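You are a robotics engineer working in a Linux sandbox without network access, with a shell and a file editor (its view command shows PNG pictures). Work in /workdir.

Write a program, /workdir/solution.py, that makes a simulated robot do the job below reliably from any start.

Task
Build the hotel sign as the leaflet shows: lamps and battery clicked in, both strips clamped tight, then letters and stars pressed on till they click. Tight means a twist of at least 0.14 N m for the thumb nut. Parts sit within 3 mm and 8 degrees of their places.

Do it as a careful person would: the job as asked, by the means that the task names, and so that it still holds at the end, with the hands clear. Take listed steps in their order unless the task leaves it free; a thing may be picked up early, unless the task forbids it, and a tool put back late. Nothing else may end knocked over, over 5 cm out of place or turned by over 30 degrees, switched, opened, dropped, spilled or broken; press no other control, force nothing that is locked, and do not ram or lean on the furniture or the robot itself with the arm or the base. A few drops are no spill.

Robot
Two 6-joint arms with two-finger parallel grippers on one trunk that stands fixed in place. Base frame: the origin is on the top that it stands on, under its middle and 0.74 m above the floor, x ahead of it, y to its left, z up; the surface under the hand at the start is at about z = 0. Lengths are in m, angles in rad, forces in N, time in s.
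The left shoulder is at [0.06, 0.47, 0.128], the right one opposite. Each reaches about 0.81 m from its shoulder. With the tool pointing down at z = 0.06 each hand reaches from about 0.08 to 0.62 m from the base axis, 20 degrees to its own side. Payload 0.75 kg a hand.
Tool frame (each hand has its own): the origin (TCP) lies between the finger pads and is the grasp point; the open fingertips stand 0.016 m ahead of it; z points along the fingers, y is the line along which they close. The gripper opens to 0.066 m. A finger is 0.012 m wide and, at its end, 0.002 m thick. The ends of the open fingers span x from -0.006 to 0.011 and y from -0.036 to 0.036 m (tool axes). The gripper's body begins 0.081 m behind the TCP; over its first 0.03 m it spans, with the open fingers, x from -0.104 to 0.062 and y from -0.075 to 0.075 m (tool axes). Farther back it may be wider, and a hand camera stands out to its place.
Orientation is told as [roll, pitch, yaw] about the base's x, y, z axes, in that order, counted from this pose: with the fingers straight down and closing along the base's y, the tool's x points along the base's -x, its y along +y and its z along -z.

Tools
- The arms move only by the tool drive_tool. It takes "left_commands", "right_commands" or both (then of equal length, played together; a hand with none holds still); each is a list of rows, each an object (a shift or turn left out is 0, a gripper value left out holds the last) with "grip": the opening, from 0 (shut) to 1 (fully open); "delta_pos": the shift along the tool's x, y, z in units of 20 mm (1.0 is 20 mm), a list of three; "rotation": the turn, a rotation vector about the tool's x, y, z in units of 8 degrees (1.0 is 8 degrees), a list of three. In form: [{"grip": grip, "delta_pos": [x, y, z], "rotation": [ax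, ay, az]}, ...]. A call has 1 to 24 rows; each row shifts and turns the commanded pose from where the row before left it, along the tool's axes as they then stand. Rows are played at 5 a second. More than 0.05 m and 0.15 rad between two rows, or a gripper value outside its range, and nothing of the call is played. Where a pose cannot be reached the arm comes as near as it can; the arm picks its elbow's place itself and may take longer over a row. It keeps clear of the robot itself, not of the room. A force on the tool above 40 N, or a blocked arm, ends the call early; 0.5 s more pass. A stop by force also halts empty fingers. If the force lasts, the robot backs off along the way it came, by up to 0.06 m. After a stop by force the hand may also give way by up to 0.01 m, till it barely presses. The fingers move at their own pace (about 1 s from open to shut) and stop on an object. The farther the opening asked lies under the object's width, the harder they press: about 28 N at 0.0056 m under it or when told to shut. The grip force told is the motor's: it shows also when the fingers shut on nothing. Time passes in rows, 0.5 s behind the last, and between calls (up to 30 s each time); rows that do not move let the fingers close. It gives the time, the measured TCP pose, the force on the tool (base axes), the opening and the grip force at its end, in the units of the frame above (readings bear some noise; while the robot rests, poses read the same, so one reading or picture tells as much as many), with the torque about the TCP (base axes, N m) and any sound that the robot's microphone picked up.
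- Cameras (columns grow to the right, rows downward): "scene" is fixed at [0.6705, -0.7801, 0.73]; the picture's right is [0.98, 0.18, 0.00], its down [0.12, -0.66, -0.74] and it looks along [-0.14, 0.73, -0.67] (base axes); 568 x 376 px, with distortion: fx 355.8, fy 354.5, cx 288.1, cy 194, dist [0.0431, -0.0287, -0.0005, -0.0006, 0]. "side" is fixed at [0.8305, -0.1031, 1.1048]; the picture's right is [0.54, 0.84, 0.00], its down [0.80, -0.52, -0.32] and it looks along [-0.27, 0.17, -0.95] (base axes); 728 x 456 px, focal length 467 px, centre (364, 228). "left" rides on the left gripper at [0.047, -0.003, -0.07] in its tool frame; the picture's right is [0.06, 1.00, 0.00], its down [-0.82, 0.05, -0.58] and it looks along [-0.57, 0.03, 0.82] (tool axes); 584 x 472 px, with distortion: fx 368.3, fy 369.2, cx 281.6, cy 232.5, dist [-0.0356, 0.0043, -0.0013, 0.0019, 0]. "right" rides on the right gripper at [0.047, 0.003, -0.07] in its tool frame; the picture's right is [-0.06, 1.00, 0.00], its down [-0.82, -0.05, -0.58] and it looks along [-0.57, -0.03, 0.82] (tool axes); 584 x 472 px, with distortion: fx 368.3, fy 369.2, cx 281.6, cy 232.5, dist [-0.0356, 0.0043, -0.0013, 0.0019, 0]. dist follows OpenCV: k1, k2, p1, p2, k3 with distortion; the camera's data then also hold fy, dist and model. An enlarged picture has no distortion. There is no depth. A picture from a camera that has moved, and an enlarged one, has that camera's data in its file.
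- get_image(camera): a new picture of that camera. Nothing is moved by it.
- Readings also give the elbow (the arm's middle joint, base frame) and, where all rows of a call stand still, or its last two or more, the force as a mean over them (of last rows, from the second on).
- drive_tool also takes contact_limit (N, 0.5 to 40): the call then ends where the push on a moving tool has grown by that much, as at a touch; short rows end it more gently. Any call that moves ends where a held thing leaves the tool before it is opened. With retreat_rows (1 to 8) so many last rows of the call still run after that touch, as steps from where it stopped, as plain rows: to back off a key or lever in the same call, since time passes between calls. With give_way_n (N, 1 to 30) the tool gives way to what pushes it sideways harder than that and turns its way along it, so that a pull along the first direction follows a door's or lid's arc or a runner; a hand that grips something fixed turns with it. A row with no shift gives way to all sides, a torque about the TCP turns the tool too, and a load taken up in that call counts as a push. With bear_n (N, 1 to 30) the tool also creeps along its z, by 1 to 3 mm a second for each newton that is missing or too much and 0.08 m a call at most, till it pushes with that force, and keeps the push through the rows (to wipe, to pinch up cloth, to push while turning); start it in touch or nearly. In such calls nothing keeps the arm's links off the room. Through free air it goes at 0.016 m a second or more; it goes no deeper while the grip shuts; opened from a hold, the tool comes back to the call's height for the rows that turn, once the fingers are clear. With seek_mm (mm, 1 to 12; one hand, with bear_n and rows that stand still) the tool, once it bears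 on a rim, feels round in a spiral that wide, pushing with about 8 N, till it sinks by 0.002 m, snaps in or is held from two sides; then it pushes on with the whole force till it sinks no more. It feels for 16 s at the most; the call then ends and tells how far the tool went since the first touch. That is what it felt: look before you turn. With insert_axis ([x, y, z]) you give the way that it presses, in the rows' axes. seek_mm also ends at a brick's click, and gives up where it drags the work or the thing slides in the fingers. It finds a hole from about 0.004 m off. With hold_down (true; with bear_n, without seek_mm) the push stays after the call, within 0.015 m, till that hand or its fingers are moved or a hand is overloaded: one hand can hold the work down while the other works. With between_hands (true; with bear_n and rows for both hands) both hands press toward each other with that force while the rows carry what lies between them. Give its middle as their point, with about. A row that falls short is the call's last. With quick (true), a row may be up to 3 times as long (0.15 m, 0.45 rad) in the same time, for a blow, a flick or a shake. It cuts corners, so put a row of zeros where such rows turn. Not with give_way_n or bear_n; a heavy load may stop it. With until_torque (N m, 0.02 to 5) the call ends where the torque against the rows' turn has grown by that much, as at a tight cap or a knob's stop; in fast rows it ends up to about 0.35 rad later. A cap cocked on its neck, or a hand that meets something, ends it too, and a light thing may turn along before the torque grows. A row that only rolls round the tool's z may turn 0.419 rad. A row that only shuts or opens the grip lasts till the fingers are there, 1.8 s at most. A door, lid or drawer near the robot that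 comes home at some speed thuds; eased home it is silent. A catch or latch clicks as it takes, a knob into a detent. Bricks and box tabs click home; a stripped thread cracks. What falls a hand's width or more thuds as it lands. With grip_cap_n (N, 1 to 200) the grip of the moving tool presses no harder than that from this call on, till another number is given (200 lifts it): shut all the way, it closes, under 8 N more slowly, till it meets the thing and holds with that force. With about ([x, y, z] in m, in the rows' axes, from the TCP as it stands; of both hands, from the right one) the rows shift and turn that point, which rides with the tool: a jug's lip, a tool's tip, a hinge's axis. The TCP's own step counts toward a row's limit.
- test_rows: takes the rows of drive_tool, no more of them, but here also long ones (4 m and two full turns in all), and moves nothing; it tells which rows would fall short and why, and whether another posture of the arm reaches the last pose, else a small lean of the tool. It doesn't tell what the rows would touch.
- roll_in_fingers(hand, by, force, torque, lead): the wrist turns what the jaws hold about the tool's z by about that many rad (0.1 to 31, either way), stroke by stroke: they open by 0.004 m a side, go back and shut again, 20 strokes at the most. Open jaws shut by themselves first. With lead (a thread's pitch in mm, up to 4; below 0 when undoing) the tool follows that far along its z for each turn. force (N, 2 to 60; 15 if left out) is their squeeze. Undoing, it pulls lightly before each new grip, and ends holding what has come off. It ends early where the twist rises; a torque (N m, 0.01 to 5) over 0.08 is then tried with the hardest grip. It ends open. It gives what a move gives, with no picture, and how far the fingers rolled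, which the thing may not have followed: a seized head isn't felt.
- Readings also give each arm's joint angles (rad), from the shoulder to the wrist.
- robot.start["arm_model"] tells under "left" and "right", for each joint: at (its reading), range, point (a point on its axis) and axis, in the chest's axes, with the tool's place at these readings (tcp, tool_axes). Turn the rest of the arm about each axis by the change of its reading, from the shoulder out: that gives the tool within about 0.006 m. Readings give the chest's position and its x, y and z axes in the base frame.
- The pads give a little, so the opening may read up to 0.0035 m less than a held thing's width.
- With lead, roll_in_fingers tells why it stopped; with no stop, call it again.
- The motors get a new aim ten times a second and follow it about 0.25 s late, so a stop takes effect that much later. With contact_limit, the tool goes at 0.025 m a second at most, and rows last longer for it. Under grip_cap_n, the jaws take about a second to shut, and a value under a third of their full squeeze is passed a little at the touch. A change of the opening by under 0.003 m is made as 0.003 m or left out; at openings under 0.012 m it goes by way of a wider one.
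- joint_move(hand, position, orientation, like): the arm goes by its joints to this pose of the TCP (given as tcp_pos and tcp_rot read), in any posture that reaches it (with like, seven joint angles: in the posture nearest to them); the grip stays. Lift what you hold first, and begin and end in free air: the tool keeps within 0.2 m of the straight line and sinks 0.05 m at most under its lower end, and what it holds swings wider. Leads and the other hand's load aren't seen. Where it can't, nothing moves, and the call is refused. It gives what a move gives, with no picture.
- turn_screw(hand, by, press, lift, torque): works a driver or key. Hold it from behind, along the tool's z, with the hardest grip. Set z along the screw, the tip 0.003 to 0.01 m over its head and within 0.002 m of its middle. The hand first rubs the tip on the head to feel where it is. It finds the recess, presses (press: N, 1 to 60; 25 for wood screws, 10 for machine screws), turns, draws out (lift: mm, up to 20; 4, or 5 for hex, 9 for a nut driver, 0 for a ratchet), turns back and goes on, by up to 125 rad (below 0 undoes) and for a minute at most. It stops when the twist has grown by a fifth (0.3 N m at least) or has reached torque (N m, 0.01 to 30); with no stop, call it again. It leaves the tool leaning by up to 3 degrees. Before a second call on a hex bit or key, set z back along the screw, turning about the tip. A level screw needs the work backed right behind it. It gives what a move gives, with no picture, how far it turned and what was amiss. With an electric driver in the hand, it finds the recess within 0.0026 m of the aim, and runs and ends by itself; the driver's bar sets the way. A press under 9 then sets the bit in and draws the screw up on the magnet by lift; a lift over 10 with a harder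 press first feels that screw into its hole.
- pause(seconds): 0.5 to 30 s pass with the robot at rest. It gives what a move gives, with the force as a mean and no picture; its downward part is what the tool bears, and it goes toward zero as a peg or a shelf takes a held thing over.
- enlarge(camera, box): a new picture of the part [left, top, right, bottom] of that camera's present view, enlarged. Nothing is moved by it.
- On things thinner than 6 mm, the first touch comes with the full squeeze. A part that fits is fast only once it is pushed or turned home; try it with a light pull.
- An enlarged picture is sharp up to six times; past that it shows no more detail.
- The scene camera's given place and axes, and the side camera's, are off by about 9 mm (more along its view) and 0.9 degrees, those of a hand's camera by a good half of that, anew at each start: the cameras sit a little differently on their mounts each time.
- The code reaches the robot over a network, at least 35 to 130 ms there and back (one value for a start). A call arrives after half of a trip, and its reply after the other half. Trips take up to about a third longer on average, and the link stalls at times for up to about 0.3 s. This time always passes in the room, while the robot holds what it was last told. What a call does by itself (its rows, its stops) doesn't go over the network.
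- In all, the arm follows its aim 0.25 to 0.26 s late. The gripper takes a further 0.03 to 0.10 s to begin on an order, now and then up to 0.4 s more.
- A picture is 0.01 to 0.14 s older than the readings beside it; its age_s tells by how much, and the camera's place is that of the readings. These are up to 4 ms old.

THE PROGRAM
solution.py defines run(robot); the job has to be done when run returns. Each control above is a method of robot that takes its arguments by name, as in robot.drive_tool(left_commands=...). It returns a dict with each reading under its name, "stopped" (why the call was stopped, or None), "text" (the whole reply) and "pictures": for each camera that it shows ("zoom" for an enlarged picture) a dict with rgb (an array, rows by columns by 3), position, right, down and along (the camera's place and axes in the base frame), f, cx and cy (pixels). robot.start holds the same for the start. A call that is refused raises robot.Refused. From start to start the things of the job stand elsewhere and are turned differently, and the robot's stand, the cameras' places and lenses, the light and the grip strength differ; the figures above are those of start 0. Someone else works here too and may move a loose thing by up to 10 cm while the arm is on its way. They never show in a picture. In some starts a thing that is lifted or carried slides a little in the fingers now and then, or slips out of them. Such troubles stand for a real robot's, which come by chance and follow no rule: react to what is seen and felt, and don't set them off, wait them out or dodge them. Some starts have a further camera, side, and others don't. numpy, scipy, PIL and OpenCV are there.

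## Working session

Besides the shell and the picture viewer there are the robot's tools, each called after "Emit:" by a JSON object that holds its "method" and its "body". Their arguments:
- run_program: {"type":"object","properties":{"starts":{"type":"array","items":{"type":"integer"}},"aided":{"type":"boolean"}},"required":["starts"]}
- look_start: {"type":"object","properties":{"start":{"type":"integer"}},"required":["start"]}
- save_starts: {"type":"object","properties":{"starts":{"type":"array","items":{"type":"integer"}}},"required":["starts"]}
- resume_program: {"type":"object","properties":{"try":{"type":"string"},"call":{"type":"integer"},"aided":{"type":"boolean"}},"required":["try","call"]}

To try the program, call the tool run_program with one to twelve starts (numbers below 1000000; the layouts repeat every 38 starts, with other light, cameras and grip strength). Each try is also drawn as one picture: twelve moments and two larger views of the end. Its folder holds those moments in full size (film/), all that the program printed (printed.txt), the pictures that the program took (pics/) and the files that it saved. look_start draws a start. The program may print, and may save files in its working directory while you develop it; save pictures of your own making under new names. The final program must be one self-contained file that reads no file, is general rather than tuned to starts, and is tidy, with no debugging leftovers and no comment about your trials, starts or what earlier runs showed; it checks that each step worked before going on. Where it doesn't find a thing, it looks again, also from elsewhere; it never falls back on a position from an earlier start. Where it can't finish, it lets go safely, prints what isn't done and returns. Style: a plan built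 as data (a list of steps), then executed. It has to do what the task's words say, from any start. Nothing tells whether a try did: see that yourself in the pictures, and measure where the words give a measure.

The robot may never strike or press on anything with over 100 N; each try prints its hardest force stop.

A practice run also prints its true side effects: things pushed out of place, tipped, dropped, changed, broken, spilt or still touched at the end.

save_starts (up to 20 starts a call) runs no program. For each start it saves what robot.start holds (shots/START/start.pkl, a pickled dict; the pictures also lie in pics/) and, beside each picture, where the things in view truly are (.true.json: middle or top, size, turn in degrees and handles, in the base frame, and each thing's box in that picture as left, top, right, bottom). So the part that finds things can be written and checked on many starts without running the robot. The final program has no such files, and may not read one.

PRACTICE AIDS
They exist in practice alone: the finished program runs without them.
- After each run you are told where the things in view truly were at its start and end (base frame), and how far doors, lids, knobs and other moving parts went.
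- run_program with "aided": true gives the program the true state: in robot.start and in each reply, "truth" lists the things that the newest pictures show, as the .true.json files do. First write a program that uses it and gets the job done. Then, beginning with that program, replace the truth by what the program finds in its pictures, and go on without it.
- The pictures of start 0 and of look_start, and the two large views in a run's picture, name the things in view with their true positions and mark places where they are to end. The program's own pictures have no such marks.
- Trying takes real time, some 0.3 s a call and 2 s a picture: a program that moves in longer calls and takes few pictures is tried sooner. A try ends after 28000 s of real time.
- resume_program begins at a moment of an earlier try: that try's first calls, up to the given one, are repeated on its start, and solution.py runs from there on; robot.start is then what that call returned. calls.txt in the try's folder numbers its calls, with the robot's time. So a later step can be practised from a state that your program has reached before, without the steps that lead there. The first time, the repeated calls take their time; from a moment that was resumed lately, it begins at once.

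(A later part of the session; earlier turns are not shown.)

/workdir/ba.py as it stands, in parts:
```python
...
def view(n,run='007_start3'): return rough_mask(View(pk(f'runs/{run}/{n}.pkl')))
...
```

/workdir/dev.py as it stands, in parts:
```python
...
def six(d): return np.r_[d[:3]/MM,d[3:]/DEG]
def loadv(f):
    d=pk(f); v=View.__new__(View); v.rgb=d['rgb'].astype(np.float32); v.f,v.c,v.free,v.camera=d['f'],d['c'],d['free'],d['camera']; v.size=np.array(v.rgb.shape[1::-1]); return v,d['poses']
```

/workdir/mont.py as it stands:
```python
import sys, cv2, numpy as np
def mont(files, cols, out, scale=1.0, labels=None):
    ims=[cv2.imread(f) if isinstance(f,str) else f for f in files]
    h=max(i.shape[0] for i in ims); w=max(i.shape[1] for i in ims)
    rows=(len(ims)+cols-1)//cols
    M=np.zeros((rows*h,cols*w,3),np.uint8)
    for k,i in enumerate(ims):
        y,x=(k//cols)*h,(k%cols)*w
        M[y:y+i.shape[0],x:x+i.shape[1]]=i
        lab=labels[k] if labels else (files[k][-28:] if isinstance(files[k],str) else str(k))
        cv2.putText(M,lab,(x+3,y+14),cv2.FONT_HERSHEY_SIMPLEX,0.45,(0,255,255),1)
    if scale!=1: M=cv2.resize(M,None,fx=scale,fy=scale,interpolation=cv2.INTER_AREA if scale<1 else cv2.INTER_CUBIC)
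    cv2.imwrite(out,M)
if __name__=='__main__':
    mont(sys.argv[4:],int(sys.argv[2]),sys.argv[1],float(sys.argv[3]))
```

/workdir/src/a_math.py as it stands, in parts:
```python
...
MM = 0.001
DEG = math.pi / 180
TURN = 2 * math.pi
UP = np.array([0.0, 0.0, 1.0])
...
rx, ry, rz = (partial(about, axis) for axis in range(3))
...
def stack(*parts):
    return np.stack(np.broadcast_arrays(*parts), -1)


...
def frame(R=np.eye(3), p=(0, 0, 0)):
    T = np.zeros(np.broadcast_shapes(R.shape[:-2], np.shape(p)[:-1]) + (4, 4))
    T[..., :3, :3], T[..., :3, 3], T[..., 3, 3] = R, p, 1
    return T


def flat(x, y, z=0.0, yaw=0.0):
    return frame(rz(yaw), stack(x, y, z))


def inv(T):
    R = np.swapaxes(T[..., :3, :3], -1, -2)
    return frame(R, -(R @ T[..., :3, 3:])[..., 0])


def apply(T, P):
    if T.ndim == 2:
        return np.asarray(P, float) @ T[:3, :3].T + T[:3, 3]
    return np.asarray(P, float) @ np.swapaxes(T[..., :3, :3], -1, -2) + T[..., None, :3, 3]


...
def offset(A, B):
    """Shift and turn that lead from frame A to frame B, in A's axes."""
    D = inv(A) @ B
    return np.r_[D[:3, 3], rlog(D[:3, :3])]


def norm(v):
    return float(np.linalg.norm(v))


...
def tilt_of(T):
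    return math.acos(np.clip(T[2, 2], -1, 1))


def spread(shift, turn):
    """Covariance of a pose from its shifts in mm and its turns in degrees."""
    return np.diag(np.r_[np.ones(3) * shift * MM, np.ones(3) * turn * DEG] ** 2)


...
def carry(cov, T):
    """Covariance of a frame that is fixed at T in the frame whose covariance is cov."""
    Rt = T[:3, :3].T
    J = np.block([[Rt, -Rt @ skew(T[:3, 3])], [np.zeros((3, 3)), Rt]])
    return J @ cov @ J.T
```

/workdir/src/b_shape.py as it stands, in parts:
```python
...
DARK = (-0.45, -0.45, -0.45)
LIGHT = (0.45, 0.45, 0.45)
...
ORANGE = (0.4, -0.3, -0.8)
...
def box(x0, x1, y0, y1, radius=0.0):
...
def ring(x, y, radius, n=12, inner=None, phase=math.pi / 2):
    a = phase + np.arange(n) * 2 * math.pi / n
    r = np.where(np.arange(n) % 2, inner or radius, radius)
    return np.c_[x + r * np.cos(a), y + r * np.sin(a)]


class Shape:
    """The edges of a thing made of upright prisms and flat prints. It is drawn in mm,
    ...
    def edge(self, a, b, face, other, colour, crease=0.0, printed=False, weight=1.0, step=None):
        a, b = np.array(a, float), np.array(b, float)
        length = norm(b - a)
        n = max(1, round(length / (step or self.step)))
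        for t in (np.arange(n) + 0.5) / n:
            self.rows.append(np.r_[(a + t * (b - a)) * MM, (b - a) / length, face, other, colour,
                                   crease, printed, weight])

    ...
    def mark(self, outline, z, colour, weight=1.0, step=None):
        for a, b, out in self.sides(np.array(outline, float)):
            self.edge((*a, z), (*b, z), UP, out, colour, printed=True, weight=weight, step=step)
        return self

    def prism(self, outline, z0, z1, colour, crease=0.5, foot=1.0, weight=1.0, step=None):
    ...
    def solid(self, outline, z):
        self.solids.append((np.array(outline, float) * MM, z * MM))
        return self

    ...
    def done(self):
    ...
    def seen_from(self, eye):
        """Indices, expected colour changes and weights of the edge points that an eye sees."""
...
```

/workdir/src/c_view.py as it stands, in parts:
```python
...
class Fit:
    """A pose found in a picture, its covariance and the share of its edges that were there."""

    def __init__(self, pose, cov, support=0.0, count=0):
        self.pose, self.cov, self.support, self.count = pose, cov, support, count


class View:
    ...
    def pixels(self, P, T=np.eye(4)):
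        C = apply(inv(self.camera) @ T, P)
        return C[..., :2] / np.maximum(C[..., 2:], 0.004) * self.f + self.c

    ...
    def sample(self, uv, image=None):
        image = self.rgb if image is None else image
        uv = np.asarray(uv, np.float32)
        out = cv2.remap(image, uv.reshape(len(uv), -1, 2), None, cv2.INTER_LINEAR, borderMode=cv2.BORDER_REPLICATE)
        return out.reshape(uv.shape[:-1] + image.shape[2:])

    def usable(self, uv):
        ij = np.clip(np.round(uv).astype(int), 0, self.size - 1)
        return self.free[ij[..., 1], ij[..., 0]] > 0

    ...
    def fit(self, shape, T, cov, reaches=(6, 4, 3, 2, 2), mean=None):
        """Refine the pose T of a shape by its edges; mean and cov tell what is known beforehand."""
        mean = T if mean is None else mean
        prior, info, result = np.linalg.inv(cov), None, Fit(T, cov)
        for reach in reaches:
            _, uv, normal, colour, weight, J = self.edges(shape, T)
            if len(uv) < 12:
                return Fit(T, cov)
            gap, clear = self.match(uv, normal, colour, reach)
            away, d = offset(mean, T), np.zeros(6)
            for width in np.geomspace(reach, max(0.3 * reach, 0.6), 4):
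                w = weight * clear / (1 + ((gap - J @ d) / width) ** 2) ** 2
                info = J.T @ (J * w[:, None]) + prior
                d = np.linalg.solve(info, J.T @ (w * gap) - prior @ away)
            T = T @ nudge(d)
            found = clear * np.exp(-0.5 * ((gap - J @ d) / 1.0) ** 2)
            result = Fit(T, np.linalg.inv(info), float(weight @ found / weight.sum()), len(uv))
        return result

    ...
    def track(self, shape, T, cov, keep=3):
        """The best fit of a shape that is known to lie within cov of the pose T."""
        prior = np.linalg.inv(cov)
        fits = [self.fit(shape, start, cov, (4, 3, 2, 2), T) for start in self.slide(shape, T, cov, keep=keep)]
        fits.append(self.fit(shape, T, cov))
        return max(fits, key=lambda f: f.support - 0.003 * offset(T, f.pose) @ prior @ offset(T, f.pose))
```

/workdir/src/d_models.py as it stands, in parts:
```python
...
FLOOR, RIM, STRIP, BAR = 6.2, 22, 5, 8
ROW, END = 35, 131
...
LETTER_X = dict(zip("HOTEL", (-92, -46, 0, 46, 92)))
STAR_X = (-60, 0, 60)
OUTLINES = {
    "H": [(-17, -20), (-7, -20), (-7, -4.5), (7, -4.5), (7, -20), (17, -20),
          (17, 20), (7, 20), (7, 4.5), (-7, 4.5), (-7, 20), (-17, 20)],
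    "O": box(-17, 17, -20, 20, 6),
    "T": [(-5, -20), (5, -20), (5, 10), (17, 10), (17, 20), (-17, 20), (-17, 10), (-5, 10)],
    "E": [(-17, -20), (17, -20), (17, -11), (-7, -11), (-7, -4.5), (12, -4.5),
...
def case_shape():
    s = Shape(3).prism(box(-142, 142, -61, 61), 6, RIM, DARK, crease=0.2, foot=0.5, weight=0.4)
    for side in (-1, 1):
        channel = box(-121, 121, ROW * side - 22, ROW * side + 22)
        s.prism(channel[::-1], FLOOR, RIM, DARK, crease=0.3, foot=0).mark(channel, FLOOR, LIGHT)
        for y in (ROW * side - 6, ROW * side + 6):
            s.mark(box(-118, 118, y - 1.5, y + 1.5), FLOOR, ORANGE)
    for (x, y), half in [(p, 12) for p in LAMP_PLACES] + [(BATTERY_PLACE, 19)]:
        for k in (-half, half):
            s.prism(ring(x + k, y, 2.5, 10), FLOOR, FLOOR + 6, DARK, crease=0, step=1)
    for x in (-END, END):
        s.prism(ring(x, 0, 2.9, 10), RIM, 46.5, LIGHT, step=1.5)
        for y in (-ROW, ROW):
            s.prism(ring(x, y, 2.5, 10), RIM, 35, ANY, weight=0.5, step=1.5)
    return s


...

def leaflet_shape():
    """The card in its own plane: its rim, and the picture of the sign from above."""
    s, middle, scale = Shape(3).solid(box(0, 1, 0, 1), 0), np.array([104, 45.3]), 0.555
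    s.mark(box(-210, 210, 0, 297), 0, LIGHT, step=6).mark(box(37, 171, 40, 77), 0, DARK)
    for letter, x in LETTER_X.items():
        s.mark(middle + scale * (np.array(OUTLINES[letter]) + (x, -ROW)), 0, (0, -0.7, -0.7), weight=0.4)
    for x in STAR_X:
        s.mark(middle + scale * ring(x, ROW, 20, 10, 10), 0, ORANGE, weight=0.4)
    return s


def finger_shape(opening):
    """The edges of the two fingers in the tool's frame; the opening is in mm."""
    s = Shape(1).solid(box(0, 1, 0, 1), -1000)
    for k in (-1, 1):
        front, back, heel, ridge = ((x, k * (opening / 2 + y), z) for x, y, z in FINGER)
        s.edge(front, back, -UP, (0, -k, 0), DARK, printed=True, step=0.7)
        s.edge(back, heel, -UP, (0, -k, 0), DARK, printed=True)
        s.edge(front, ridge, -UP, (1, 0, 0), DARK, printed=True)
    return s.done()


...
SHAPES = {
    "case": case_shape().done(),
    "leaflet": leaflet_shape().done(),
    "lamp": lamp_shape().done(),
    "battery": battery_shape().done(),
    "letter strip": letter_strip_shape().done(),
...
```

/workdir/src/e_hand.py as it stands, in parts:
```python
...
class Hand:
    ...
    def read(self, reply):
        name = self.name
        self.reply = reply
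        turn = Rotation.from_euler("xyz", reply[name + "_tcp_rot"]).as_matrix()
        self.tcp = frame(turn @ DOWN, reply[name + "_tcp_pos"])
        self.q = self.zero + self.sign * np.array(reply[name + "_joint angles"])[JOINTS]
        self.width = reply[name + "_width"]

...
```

View /workdir/tmp/m.png

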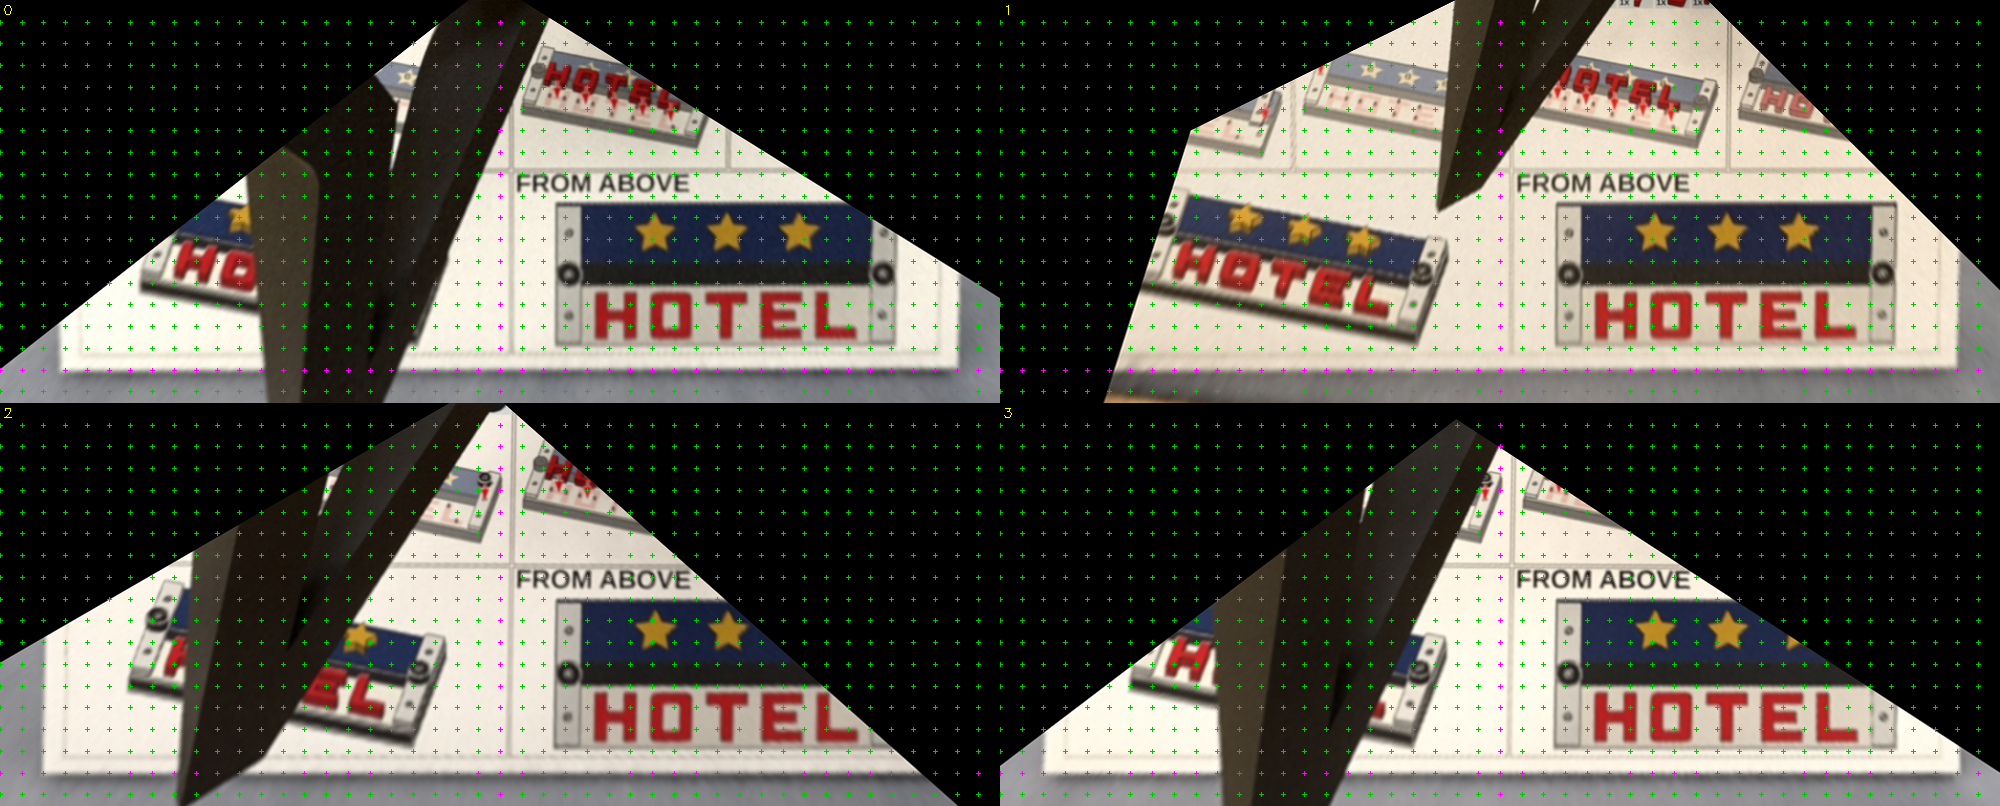

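```bash
cd /workdir && python3 - <<'E'
s=open('src/d_models.py').read()
a=s.index('def leaflet_shape'); b=s.index('def finger_shape')
s=s[:a]+'''def leaflet_shape():
    """The card in its own plane: its rim and its two large pictures of the sign."""
    s, middle, scale = Shape(3).solid(box(0, 1, 0, 1), 0), np.array([101.4, 46.4]), 0.568
    s.mark(box(-210, 210, 0, 297), 0, LIGHT, step=6).mark(box(33, 168.7, 40.4, 78.8), 0, DARK)
    s.mark([(-161, 62), (-47, 41.7), (-35.5, 62.5), (-153, 82.2)], 0, DARK)
    s.edge((-174.4, 38.4, 0), (-44.5, 13.4, 0), UP, (-0.19, -0.98, 0), DARK, printed=True)
    for letter, x in LETTER_X.items():
        s.mark(middle + scale * (np.array(OUTLINES[letter]) + (x, -ROW)), 0, (0, -0.7, -0.7), weight=0.3)
    for x in STAR_X:
        s.mark(middle + scale * ring(x, ROW, 20, 10, 10), 0, ORANGE, weight=0.3)
    return s


'''+s[b:]
s=s.replace('''    for x in (-END, END):
        s.prism(ring(x, 0, 2.9, 10), RIM, 46.5, LIGHT, step=1.5)''','''    for x0, x1 in ((-25.7, -23.2), (-17.2, -14.8), (-7.9, -5.6)):
        s.mark(box(x0, x1, -4.8, 4.8), RIM, LIGHT, step=1.5)
    s.mark([(20.2, -4.8), (22.5, -4.8), (26, 4.8), (16.8, 4.8)], RIM, LIGHT, step=1.5)
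    for x in (-END, END):
        s.prism(ring(x, 0, 2.9, 10), RIM, 46.5, LIGHT, step=1.5)''')
open('src/d_models.py','w').write(s)

s=open('src/c_view.py').read()
s=s.rstrip()+'''


class Plan:
    """A picture as seen square onto a plane, for finding outlines that lie in or near that plane."""

    def __init__(self, view, plane, area, cell):
        xs, ys = np.arange(area[0], area[1], cell), np.arange(area[2], area[3], cell)
        self.grid = stack(xs[None], ys[:, None], 0.0)
        uv = view.pixels(self.grid, plane)
        seen = view.usable(uv)
        rows, columns = np.flatnonzero(seen.any(1)), np.flatnonzero(seen.any(0))
        self.plane, self.cell, self.maps, self.empty = plane, cell, {}, seen.sum() < 100
        if not self.empty:
            part = np.s_[rows[0]:rows[-1] + 1, columns[0]:columns[-1] + 1]
            self.grid, uv, seen = self.grid[part], uv[part], seen[part]
            size = np.median(np.linalg.norm(np.diff(uv, axis=0), axis=2)[seen[1:]])
            image = view.sample(uv, cv2.GaussianBlur(view.rgb, (0, 0), 0.35 * size))
            inner = cv2.erode(seen.astype(np.float32), np.ones((3, 3)))[..., None]
            self.slopes = [cv2.Sobel(image, cv2.CV_32F, 1 - k, k, scale=0.125) * inner for k in (0, 1)]

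    def strength(self, colour, sector):
        """How clear an edge is, near each cell, whose inward normal points into this sector."""
        if (colour, sector) not in self.maps:
            (gx, gy), c, s = self.slopes, math.cos(sector * TURN / 24), math.sin(sector * TURN / 24)
            across, along = c * gx + s * gy, c * gy - s * gx
            if any(colour):
                across, along = across @ np.float32(colour), np.abs(along @ np.float32(colour))
            else:
                across, along = (0.75 * np.linalg.norm(g, axis=2) for g in (across, along))
            clear = np.sqrt(np.clip((across - 1.2 * along - 2) / 20, 0, 1))
            self.maps[colour, sector] = np.pad((clear + cv2.dilate(clear, np.ones((3, 3)))) / 2, 80)
        return self.maps[colour, sector]

    def search(self, shape, height, yaws, count, points=70):
        """Scores and poses of the best places for a shape whose level at this height is the plane."""
        if self.empty:
            return []
        index = np.flatnonzero(shape.face[:, 2] > 0.9)
        total = np.cumsum(shape.weight[index])
        index = index[np.searchsorted(total, (np.arange(points) + 0.5) / points * total[-1])]
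        size = self.grid.shape[:2]
        best, turned = np.zeros(size, np.float32), np.zeros(size)
        for yaw in yaws:
            cells = np.rint(shape.point[index] @ rz(yaw).T / self.cell).astype(int).clip(-80, 80) + 80
            inward = -shape.other[index] @ rz(yaw).T
            sectors = np.rint(np.arctan2(inward[:, 1], inward[:, 0]) / TURN * 24).astype(int) % 24
            score = np.zeros(size, np.float32)
            for (j, i, _), sector, colour in zip(cells, sectors, shape.colour[index]):
                score += self.strength(tuple(colour), sector)[i:i + size[0], j:j + size[1]]
            turned[score > best] = yaw
            best = np.maximum(best, score)
        peaks = np.argwhere(best >= np.maximum(cv2.dilate(best, np.ones((9, 9))), 1))
        peaks = sorted(map(tuple, peaks), key=lambda k: -best[k])[:count]
        return [(best[k] / points, self.plane @ flat(*self.grid[k][:2], -height, turned[k])) for k in peaks]
'''
s=s.replace('''    """A pose found in a picture, its covariance and the share of its edges that were there."""

    def __init__(self, pose, cov, support=0.0, count=0):
        self.pose, self.cov, self.support, self.count = pose, cov, support, count''','''    """A pose found in a picture, its covariance, the share of the thing's edges that were in
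    view, and the share of these that were found."""

    def __init__(self, pose, cov, support=0.0, share=0.0):
        self.pose, self.cov, self.support, self.share = pose, cov, support, share''')
s=s.replace('''            result = Fit(T, np.linalg.inv(info), float(weight @ found / weight.sum()), len(uv))
        return result''','''        whole = shape.seen_from(apply(inv(T), self.camera[:3, 3]))[2].sum()
        return Fit(T, np.linalg.inv(info), float(weight @ found / weight.sum()), float(weight.sum() / max(whole, 1)))''')
s=s.replace("prior, info, result = np.linalg.inv(cov), None, Fit(T, cov)","prior = np.linalg.inv(cov)")
open('src/c_view.py','w').write(s)
E
cat > tmp/det1.py <<'E'
exec(open('/workdir/dev.py').read())
AREA=(0.15,0.80,-0.7,0.7)
def LEAF(x,y,yaw,tilt=60*DEG): return flat(x,y,0.003,yaw)@frame(rz(math.pi/2)@rx(tilt))
for d in sorted(glob.glob('runs/016_*')):
  s=d.split('start')[1]
  for tag in ('v001_first','v010_first'):
    v,_=loadv(f'{d}/{tag}.pkl'); T0=loadv(f'{d}/v005_cal.pkl')[1][0]
    t=time.time(); p=Plan(v,flat(0,0,0.014),AREA,0.004); r=p.search(SHAPES['case'],0.014,np.arange(0,180,4)*DEG,3,120); t1=time.time()-t
    fs=[v.track(SHAPES['case'],r[0][1]@flat(0,0,0,a),spread((6,6,8),(4,4,3))) for a in (0,math.pi)]
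    print(s,tag[:4],'%.2f'%t1,[round(float(x[0]),2) for x in r],six(offset(T0,r[0][1]))[[0,1,5]],[(round(f.support,2),round(f.share,2),round(six(offset(T0,f.pose))[5])) for f in fs],'%.2f'%(time.time()-t))
E
python3 tmp/det1.py
```

```text
0 v001 0.11 [0.53, 0.47, 0.35] [10.81 17.26  2.24] [(0.82, 0.9, 1), (0.72, 0.92, -178)] 0.46
0 v010 0.10 [0.59, 0.44, 0.38] [42.37 -1.82  2.24] [(0.87, 0.95, 1), (0.73, 0.95, -178)] 0.44
13 v001 0.08 [0.62, 0.48, 0.44] [ -10.53  -19.95 -178.68] [(0.73, 0.97, 180), (0.86, 0.97, 0)] 0.43
13 v010 0.11 [0.68, 0.52, 0.5] [ -32.3    -1.89 -178.68] [(0.71, 1.0, -179), (0.85, 1.0, 1)] 0.45
14 v001 0.11 [0.68, 0.39, 0.33] [-11.39   1.78 178.52] [(0.7, 0.95, 178), (0.89, 0.94, -2)] 0.50
14 v010 0.11 [0.41, 0.39, 0.37] [-71.12   7.51 178.52] [(0.47, 0.91, 180), (0.49, 0.9, 1)] 0.45
19 v001 0.07 [0.55, 0.54, 0.49] [-4.26 -6.33 -0.32] [(0.87, 0.85, 1), (0.71, 0.86, -179)] 0.31
19 v010 0.07 [0.61, 0.46, 0.45] [ 0.15 -2.79 -0.32] [(0.83, 0.98, -2), (0.69, 0.98, 178)] 0.38
21 v001 0.09 [0.61, 0.33, 0.32] [-8.87 -2.17  1.77] [(0.88, 0.88, 0), (0.71, 0.84, -180)] 0.48
21 v010 0.13 [0.48, 0.44, 0.31] [ -9.74 -20.03   5.77] [(0.65, 0.77, 3), (0.65, 0.75, -177)] 0.50
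24 v001 0.09 [0.5, 0.38, 0.35] [ 6.48 12.78  0.48] [(0.84, 0.67, 2), (0.68, 0.71, -178)] 0.31
24 v010 0.08 [0.54, 0.39, 0.33] [ 3.7  17.7   0.48] [(0.52, 0.96, 2), (0.56, 0.99, 178)] 0.33
25 v001 0.11 [0.69, 0.38, 0.36] [-7.96 -8.99  0.61] [(0.84, 0.99, 1), (0.7, 0.99, -179)] 0.43
25 v010 0.11 [0.49, 0.45, 0.37] [3.65 7.78 0.61] [(0.86, 0.82, 1), (0.71, 0.83, -179)] 0.46
27 v001 0.10 [0.5, 0.41, 0.39] [ 3.72 14.05 -2.89] [(0.75, 0.96, -1), (0.62, 0.99, -180)] 0.45
27 v010 0.11 [0.52, 0.36, 0.33] [ 5.15 -1.89  1.11] [(0.84, 0.7, 2), (0.68, 0.73, -178)] 0.43
31 v001 0.10 [0.48, 0.34, 0.29] [ -11.39    5.44 -172.92] [(0.72, 0.72, -174), (0.89, 0.69, 5)] 0.37
31 v010 0.08 [0.44, 0.44, 0.43] [  1.24   4.7  179.08] [(0.63, 0.85, 177), (0.59, 0.87, 0)] 0.38
35 v001 0.09 [0.68, 0.44, 0.38] [  13.72   -9.03 -176.62] [(0.73, 1.0, -178), (0.87, 1.0, 2)] 0.42
35 v010 0.10 [0.44, 0.41, 0.34] [   4.81   -8.22 -176.62] [(0.62, 0.85, -180), (0.74, 0.86, 0)] 0.44
36 v001 0.10 [0.68, 0.39, 0.32] [15.61 -8.11 -2.87] [(0.86, 0.95, -1), (0.68, 0.95, 179)] 0.44
36 v010 0.10 [0.42, 0.42, 0.37] [49.86 18.02  1.13] [(0.42, 0.96, 2), (0.42, 0.91, -177)] 0.46
8 v001 0.10 [0.57, 0.43, 0.4] [  -1.38    1.7  -173.87] [(0.74, 0.93, -173), (0.89, 0.93, 6)] 0.45
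8 v010 0.11 [0.51, 0.45, 0.41] [  -6.33    4.43 -177.87] [(0.68, 0.91, -177), (0.78, 0.95, 3)] 0.48
```

```bash
cd /workdir && cat > tmp/mos.py <<'E'
exec(open('/workdir/dev.py').read())
ims=[]
for s,z in ((13,6),(27,16),(19,6),(36,16)):
  out=None
  for f in sorted(glob.glob(f'runs/016_start{s}/*survey.pkl')):
    v,_=loadv(f); X,Y=np.meshgrid(np.arange(0.75,0.25,-0.0012),np.arange(0.55,-0.62,-0.0012),indexing='ij')
    uv=v.pixels(stack(X,Y,z*MM)); ok=v.usable(uv); w=np.where(ok,1000-np.linalg.norm(uv-v.c,axis=2),0); im=v.sample(uv)
    if out is None: out=np.zeros_like(im); W=np.zeros_like(w)
    out[w>W]=im[w>W]; W=np.maximum(W,w)
  im=out.clip(0,255).astype(np.uint8)[:,:,::-1].copy()
  for x in np.arange(0.3,0.75,0.05):
    for y in np.arange(-0.6,0.55,0.05): cv2.drawMarker(im,(int((0.55-y)/0.0012),int((0.75-x)/0.0012)),(255,0,255) if abs(y)<0.01 or abs(x-0.5)<0.01 else (0,255,0),cv2.MARKER_CROSS,4,1)
  ims.append(im)
mont(ims,2,'tmp/m.png')
E
python3 tmp/mos.py
```

```text
(no output)
```

View /workdir/tmp/m.png

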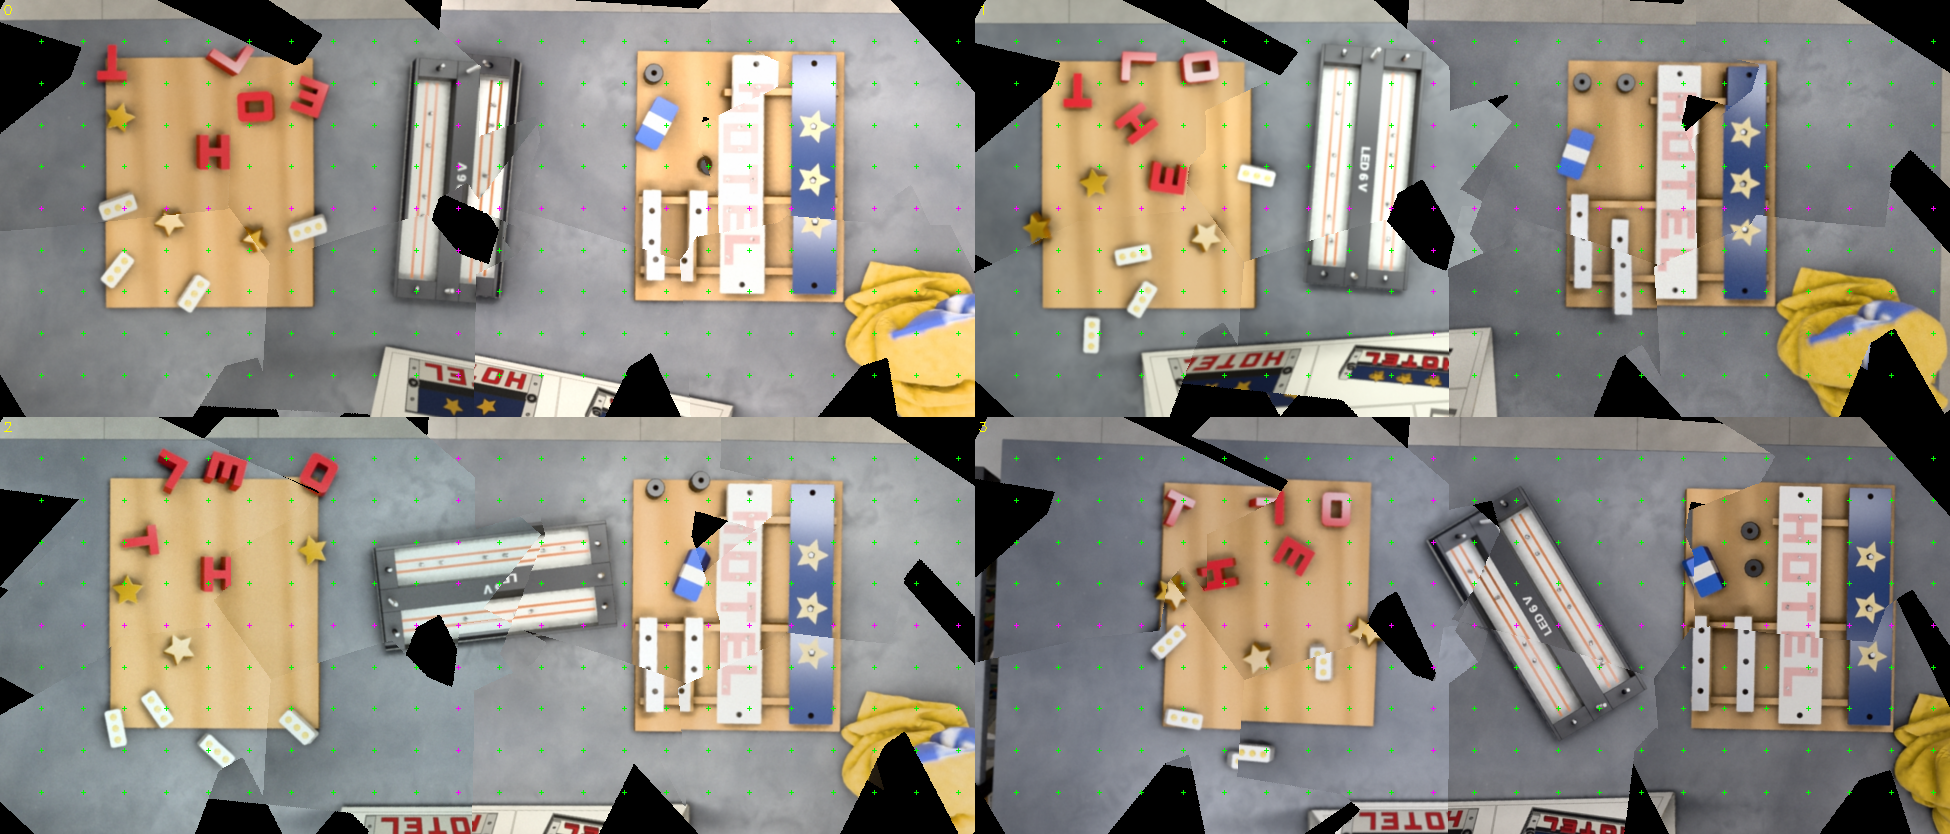

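```bash
cd /workdir && python3 - <<'E'
s=open('src/d_models.py').read()
s=s.replace('''def leaflet_shape():''','''def board_shape(rails=()):
    s = Shape(5).prism(box(-150, 150, -125, 125), 0, 6, (0.8, 0.1, -0.9), crease=0, foot=0.3)
    for x, y in rails:
        s.solid(box(x - 5, x + 5, -120, y), 16)
    return s


def leaflet_shape():''')
s=s.replace('''    "leaflet": leaflet_shape().done(),
''','''    "leaflet": leaflet_shape().done(),
    "board": board_shape().done(),
''')
open('src/d_models.py','w').write(s)
E
cat > tmp/det2.py <<'E'
exec(open('/workdir/dev.py').read())
AREA=(0.15,0.80,-0.7,0.7)
def LEAF(x,y,yaw,tilt=60*DEG): return flat(x,y,0.003,yaw)@frame(rz(math.pi/2)@rx(tilt))
SYM={'lamp':2,'battery':2,'bar':2,'nut':24,'star':5,'H':2,'O':2,'board':2}
def refine(v,shape,T):
    top=flat(0,0,-shape.top)
    a=v.track(shape,T,carry(spread((3,3,4),(0.7,0.7,4)),top),2)
    if a.support<0.35: return a,0
    b=v.track(shape,a.pose,carry(spread((2,2,3),(12,12,4)),top),2)
    return (b,1) if b.support>a.support+0.07 else (a,0)
for s in sys.argv[1:]:
  d=f'runs/016_start{s}'; V=[loadv(f)[0] for f in sorted(glob.glob(d+'/*survey.pkl'))]
  t=time.time(); P=[Plan(v,flat(0,0,0.019),AREA,0.0015) for v in V]
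  for kind in ('letter strip','star strip','bar','battery','nut','lamp','star',*'HOTEL'):
    shape=SHAPES[kind]; size=norm(shape.high-shape.low); n=max(1,int(TURN/SYM.get(kind,1)*size/2/0.004)); out=[]; t0=time.time()
    for i,(v,p) in enumerate(zip(V,P)):
        if 'strip' in kind: p=Plan(v,flat(0,0,0.019),AREA,0.003); n=120
        for sc,T in p.search(shape,shape.top,np.arange(n)*TURN/SYM.get(kind,1)/n,4,50):
            if sc<0.33: continue
            f,tl=refine(v,shape,T); out.append((f.support,f.share,sc,i,f.pose,tl))
    out.sort(key=lambda o:-o[0]*o[1]**0.5); kept=[]
    for o in out:
        if all(norm(o[4][:2,3]-k[4][:2,3])>0.015 for k in kept): kept.append(o)
    print(s,kind,len(out),'%.1fs'%(time.time()-t0),' | '.join('%.2f/%.2f/%.2f v%d (%d,%d,%d) %d'%(o[0],o[1],o[2],o[3],*(o[4][:3,3]*1000),tilt_of(o[4])/DEG) for o in kept[:{'lamp':6,'star':7,'nut':4,'bar':4}.get(kind,3)]))
  print('time',time.time()-t)
E
python3 tmp/det2.py 8 13
```

```text
8 letter strip 18 2.6s 0.92/0.68/0.60 v2 (557,-348,17) 0 | 0.52/0.81/0.46 v2 (511,-351,16) 1 | 0.49/0.75/0.43 v2 (477,-354,16) 1
8 star strip 12 2.0s 0.94/0.98/0.84 v2 (562,-430,18) 0 | 0.85/0.60/0.50 v3 (622,-424,19) 0 | 0.67/0.92/0.61 v2 (503,-434,18) 0
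8 bar 30 2.9s 0.94/0.99/1.00 v1 (477,-238,11) 1 | 0.73/1.14/0.77 v0 (546,-87,28) 24 | 0.94/0.62/0.57 v2 (481,-287,13) 0 | 0.79/0.86/0.63 v4 (468,-52,19) 6
8 battery 20 2.0s 0.95/1.00/0.97 v1 (582,-255,4) 0 | 0.51/1.00/0.39 v2 (558,-357,17) 14 | 0.49/1.00/0.45 v1 (562,-226,6) 9
8 nut 32 1.9s 0.90/1.00/0.73 v1 (636,-288,8) 0 | 0.90/1.00/0.75 v1 (672,-276,7) 0 | 0.63/1.00/0.54 v3 (369,-308,0) 7 | 0.53/1.00/0.89 v0 (169,-82,3) 32
8 lamp 32 2.4s 0.98/1.00/0.94 v7 (447,382,5) 0 | 0.94/1.00/0.89 v7 (385,365,6) 0 | 0.90/1.00/0.79 v7 (362,418,6) 23 | 0.64/1.00/0.57 v0 (443,-242,14) 27 | 0.60/0.99/0.60 v1 (469,-103,5) 17 | 0.58/1.00/0.60 v4 (511,84,19) 20
8 star 32 2.4s 0.98/1.17/0.93 v2 (498,-434,6) 16 | 0.98/1.00/0.93 v2 (562,-428,3) 5 | 0.94/0.93/0.70 v2 (625,-423,0) 5 | 0.72/1.00/0.86 v7 (549,336,-4) 0 | 0.69/1.00/0.72 v7 (390,270,0) 0 | 0.65/1.00/0.87 v7 (464,301,-3) 0 | 0.52/1.21/0.64 v0 (258,-112,9) 17
8 H 18 1.7s 0.76/1.00/0.45 v6 (627,293,1) 0 | 0.62/1.00/0.59 v1 (652,-341,5) 12 | 0.55/1.00/0.58 v5 (514,252,-2) 0
8 O 19 1.3s 0.88/1.00/0.89 v5 (594,168,5) 0 | 0.67/1.00/0.63 v1 (603,-343,10) 0 | 0.63/0.97/0.63 v6 (516,247,3) 0
8 T 29 1.7s 0.76/1.00/0.60 v6 (620,354,0) 0 | 0.69/1.00/0.66 v2 (556,-347,5) 0 | 0.58/1.00/0.53 v6 (675,280,0) 10
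8 E 19 1.7s 0.86/0.94/0.88 v5 (512,259,-8) 20 | 0.77/1.05/0.68 v2 (507,-344,1) 21 | 0.52/1.00/0.49 v1 (603,-344,9) 0
8 L 29 2.0s 0.85/0.92/0.59 v6 (686,280,0) 10 | 0.77/1.00/0.57 v1 (421,-241,2) 28 | 0.77/0.90/0.68 v6 (515,246,1) 0
time 24.75388765335083
13 letter strip 19 2.8s 0.81/0.75/0.61 v2 (538,-343,16) 0 | 0.54/0.75/0.42 v2 (491,-343,16) 0 | 0.44/0.79/0.40 v2 (514,-342,14) 0
13 star strip 8 2.0s 0.94/1.00/0.94 v2 (537,-426,18) 0 | 0.82/0.67/0.53 v3 (597,-428,20) 0 | 0.67/0.93/0.64 v2 (477,-426,18) 0
13 bar 32 3.0s 0.90/1.16/1.00 v1 (464,-285,9) 17 | 0.88/1.00/0.99 v1 (466,-229,13) 0 | 0.80/1.16/0.74 v5 (591,41,2) 16 | 0.78/1.16/0.74 v5 (575,42,1) 15
13 battery 22 1.8s 0.97/1.00/0.97 v1 (601,-235,7) 0 | 0.61/1.00/0.44 v0 (302,-44,-3) 0 | 0.61/1.00/0.42 v0 (297,-70,-2) 0
13 nut 32 1.6s 0.90/1.00/0.79 v2 (553,-292,3) 0 | 0.89/1.00/0.72 v1 (658,-231,8) 0 | 0.60/1.03/0.66 v4 (299,3,1) 16 | 0.60/0.94/0.84 v0 (299,-40,1) 12
13 lamp 32 2.4s 0.98/1.00/0.98 v7 (426,408,7) 0 | 0.97/1.00/0.98 v4 (480,180,8) 0 | 0.96/1.00/0.97 v6 (505,408,7) 0 | 0.93/1.00/0.95 v6 (399,319,8) 0 | 0.63/1.00/0.64 v3 (433,-274,11) 23 | 0.63/0.90/0.49 v3 (434,-222,8) 12
13 star 32 2.4s 0.97/0.93/0.96 v2 (533,-425,2) 13 | 0.93/1.00/0.80 v3 (482,-427,6) 14 | 0.93/1.00/0.95 v2 (598,-426,6) 0 | 0.80/1.00/0.72 v5 (458,250,-7) 1 | 0.78/1.00/0.84 v7 (485,346,-4) 0 | 0.74/0.99/0.74 v7 (614,410,-4) 5 | 0.55/0.98/0.59 v1 (514,-286,9) 17
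13 H 19 1.5s 0.97/1.00/0.85 v5 (567,302,0) 1 | 0.65/1.00/0.61 v5 (633,178,2) 0 | 0.54/1.08/0.55 v1 (631,-350,2) 7
13 O 23 1.6s 0.88/1.00/0.95 v5 (622,243,-1) 0 | 0.67/1.00/0.63 v5 (567,300,2) 0 | 0.63/1.00/0.72 v5 (632,178,5) 0
13 T 31 2.3s 0.87/1.00/0.94 v6 (672,415,3) 0 | 0.85/0.67/0.55 v3 (462,-339,3) 16 | 0.62/0.89/0.51 v7 (569,296,4) 0
13 E 20 1.9s 0.91/1.00/0.91 v5 (633,178,2) 0 | 0.59/1.00/0.56 v5 (567,301,0) 0 | 0.53/1.00/0.41 v6 (622,238,5) 0
13 L 31 2.2s 0.79/1.27/0.70 v3 (451,-339,1) 18 | 0.84/0.94/0.80 v5 (634,178,2) 3 | 0.76/1.00/0.62 v3 (404,-443,-2) 10
time 25.666071891784668
```

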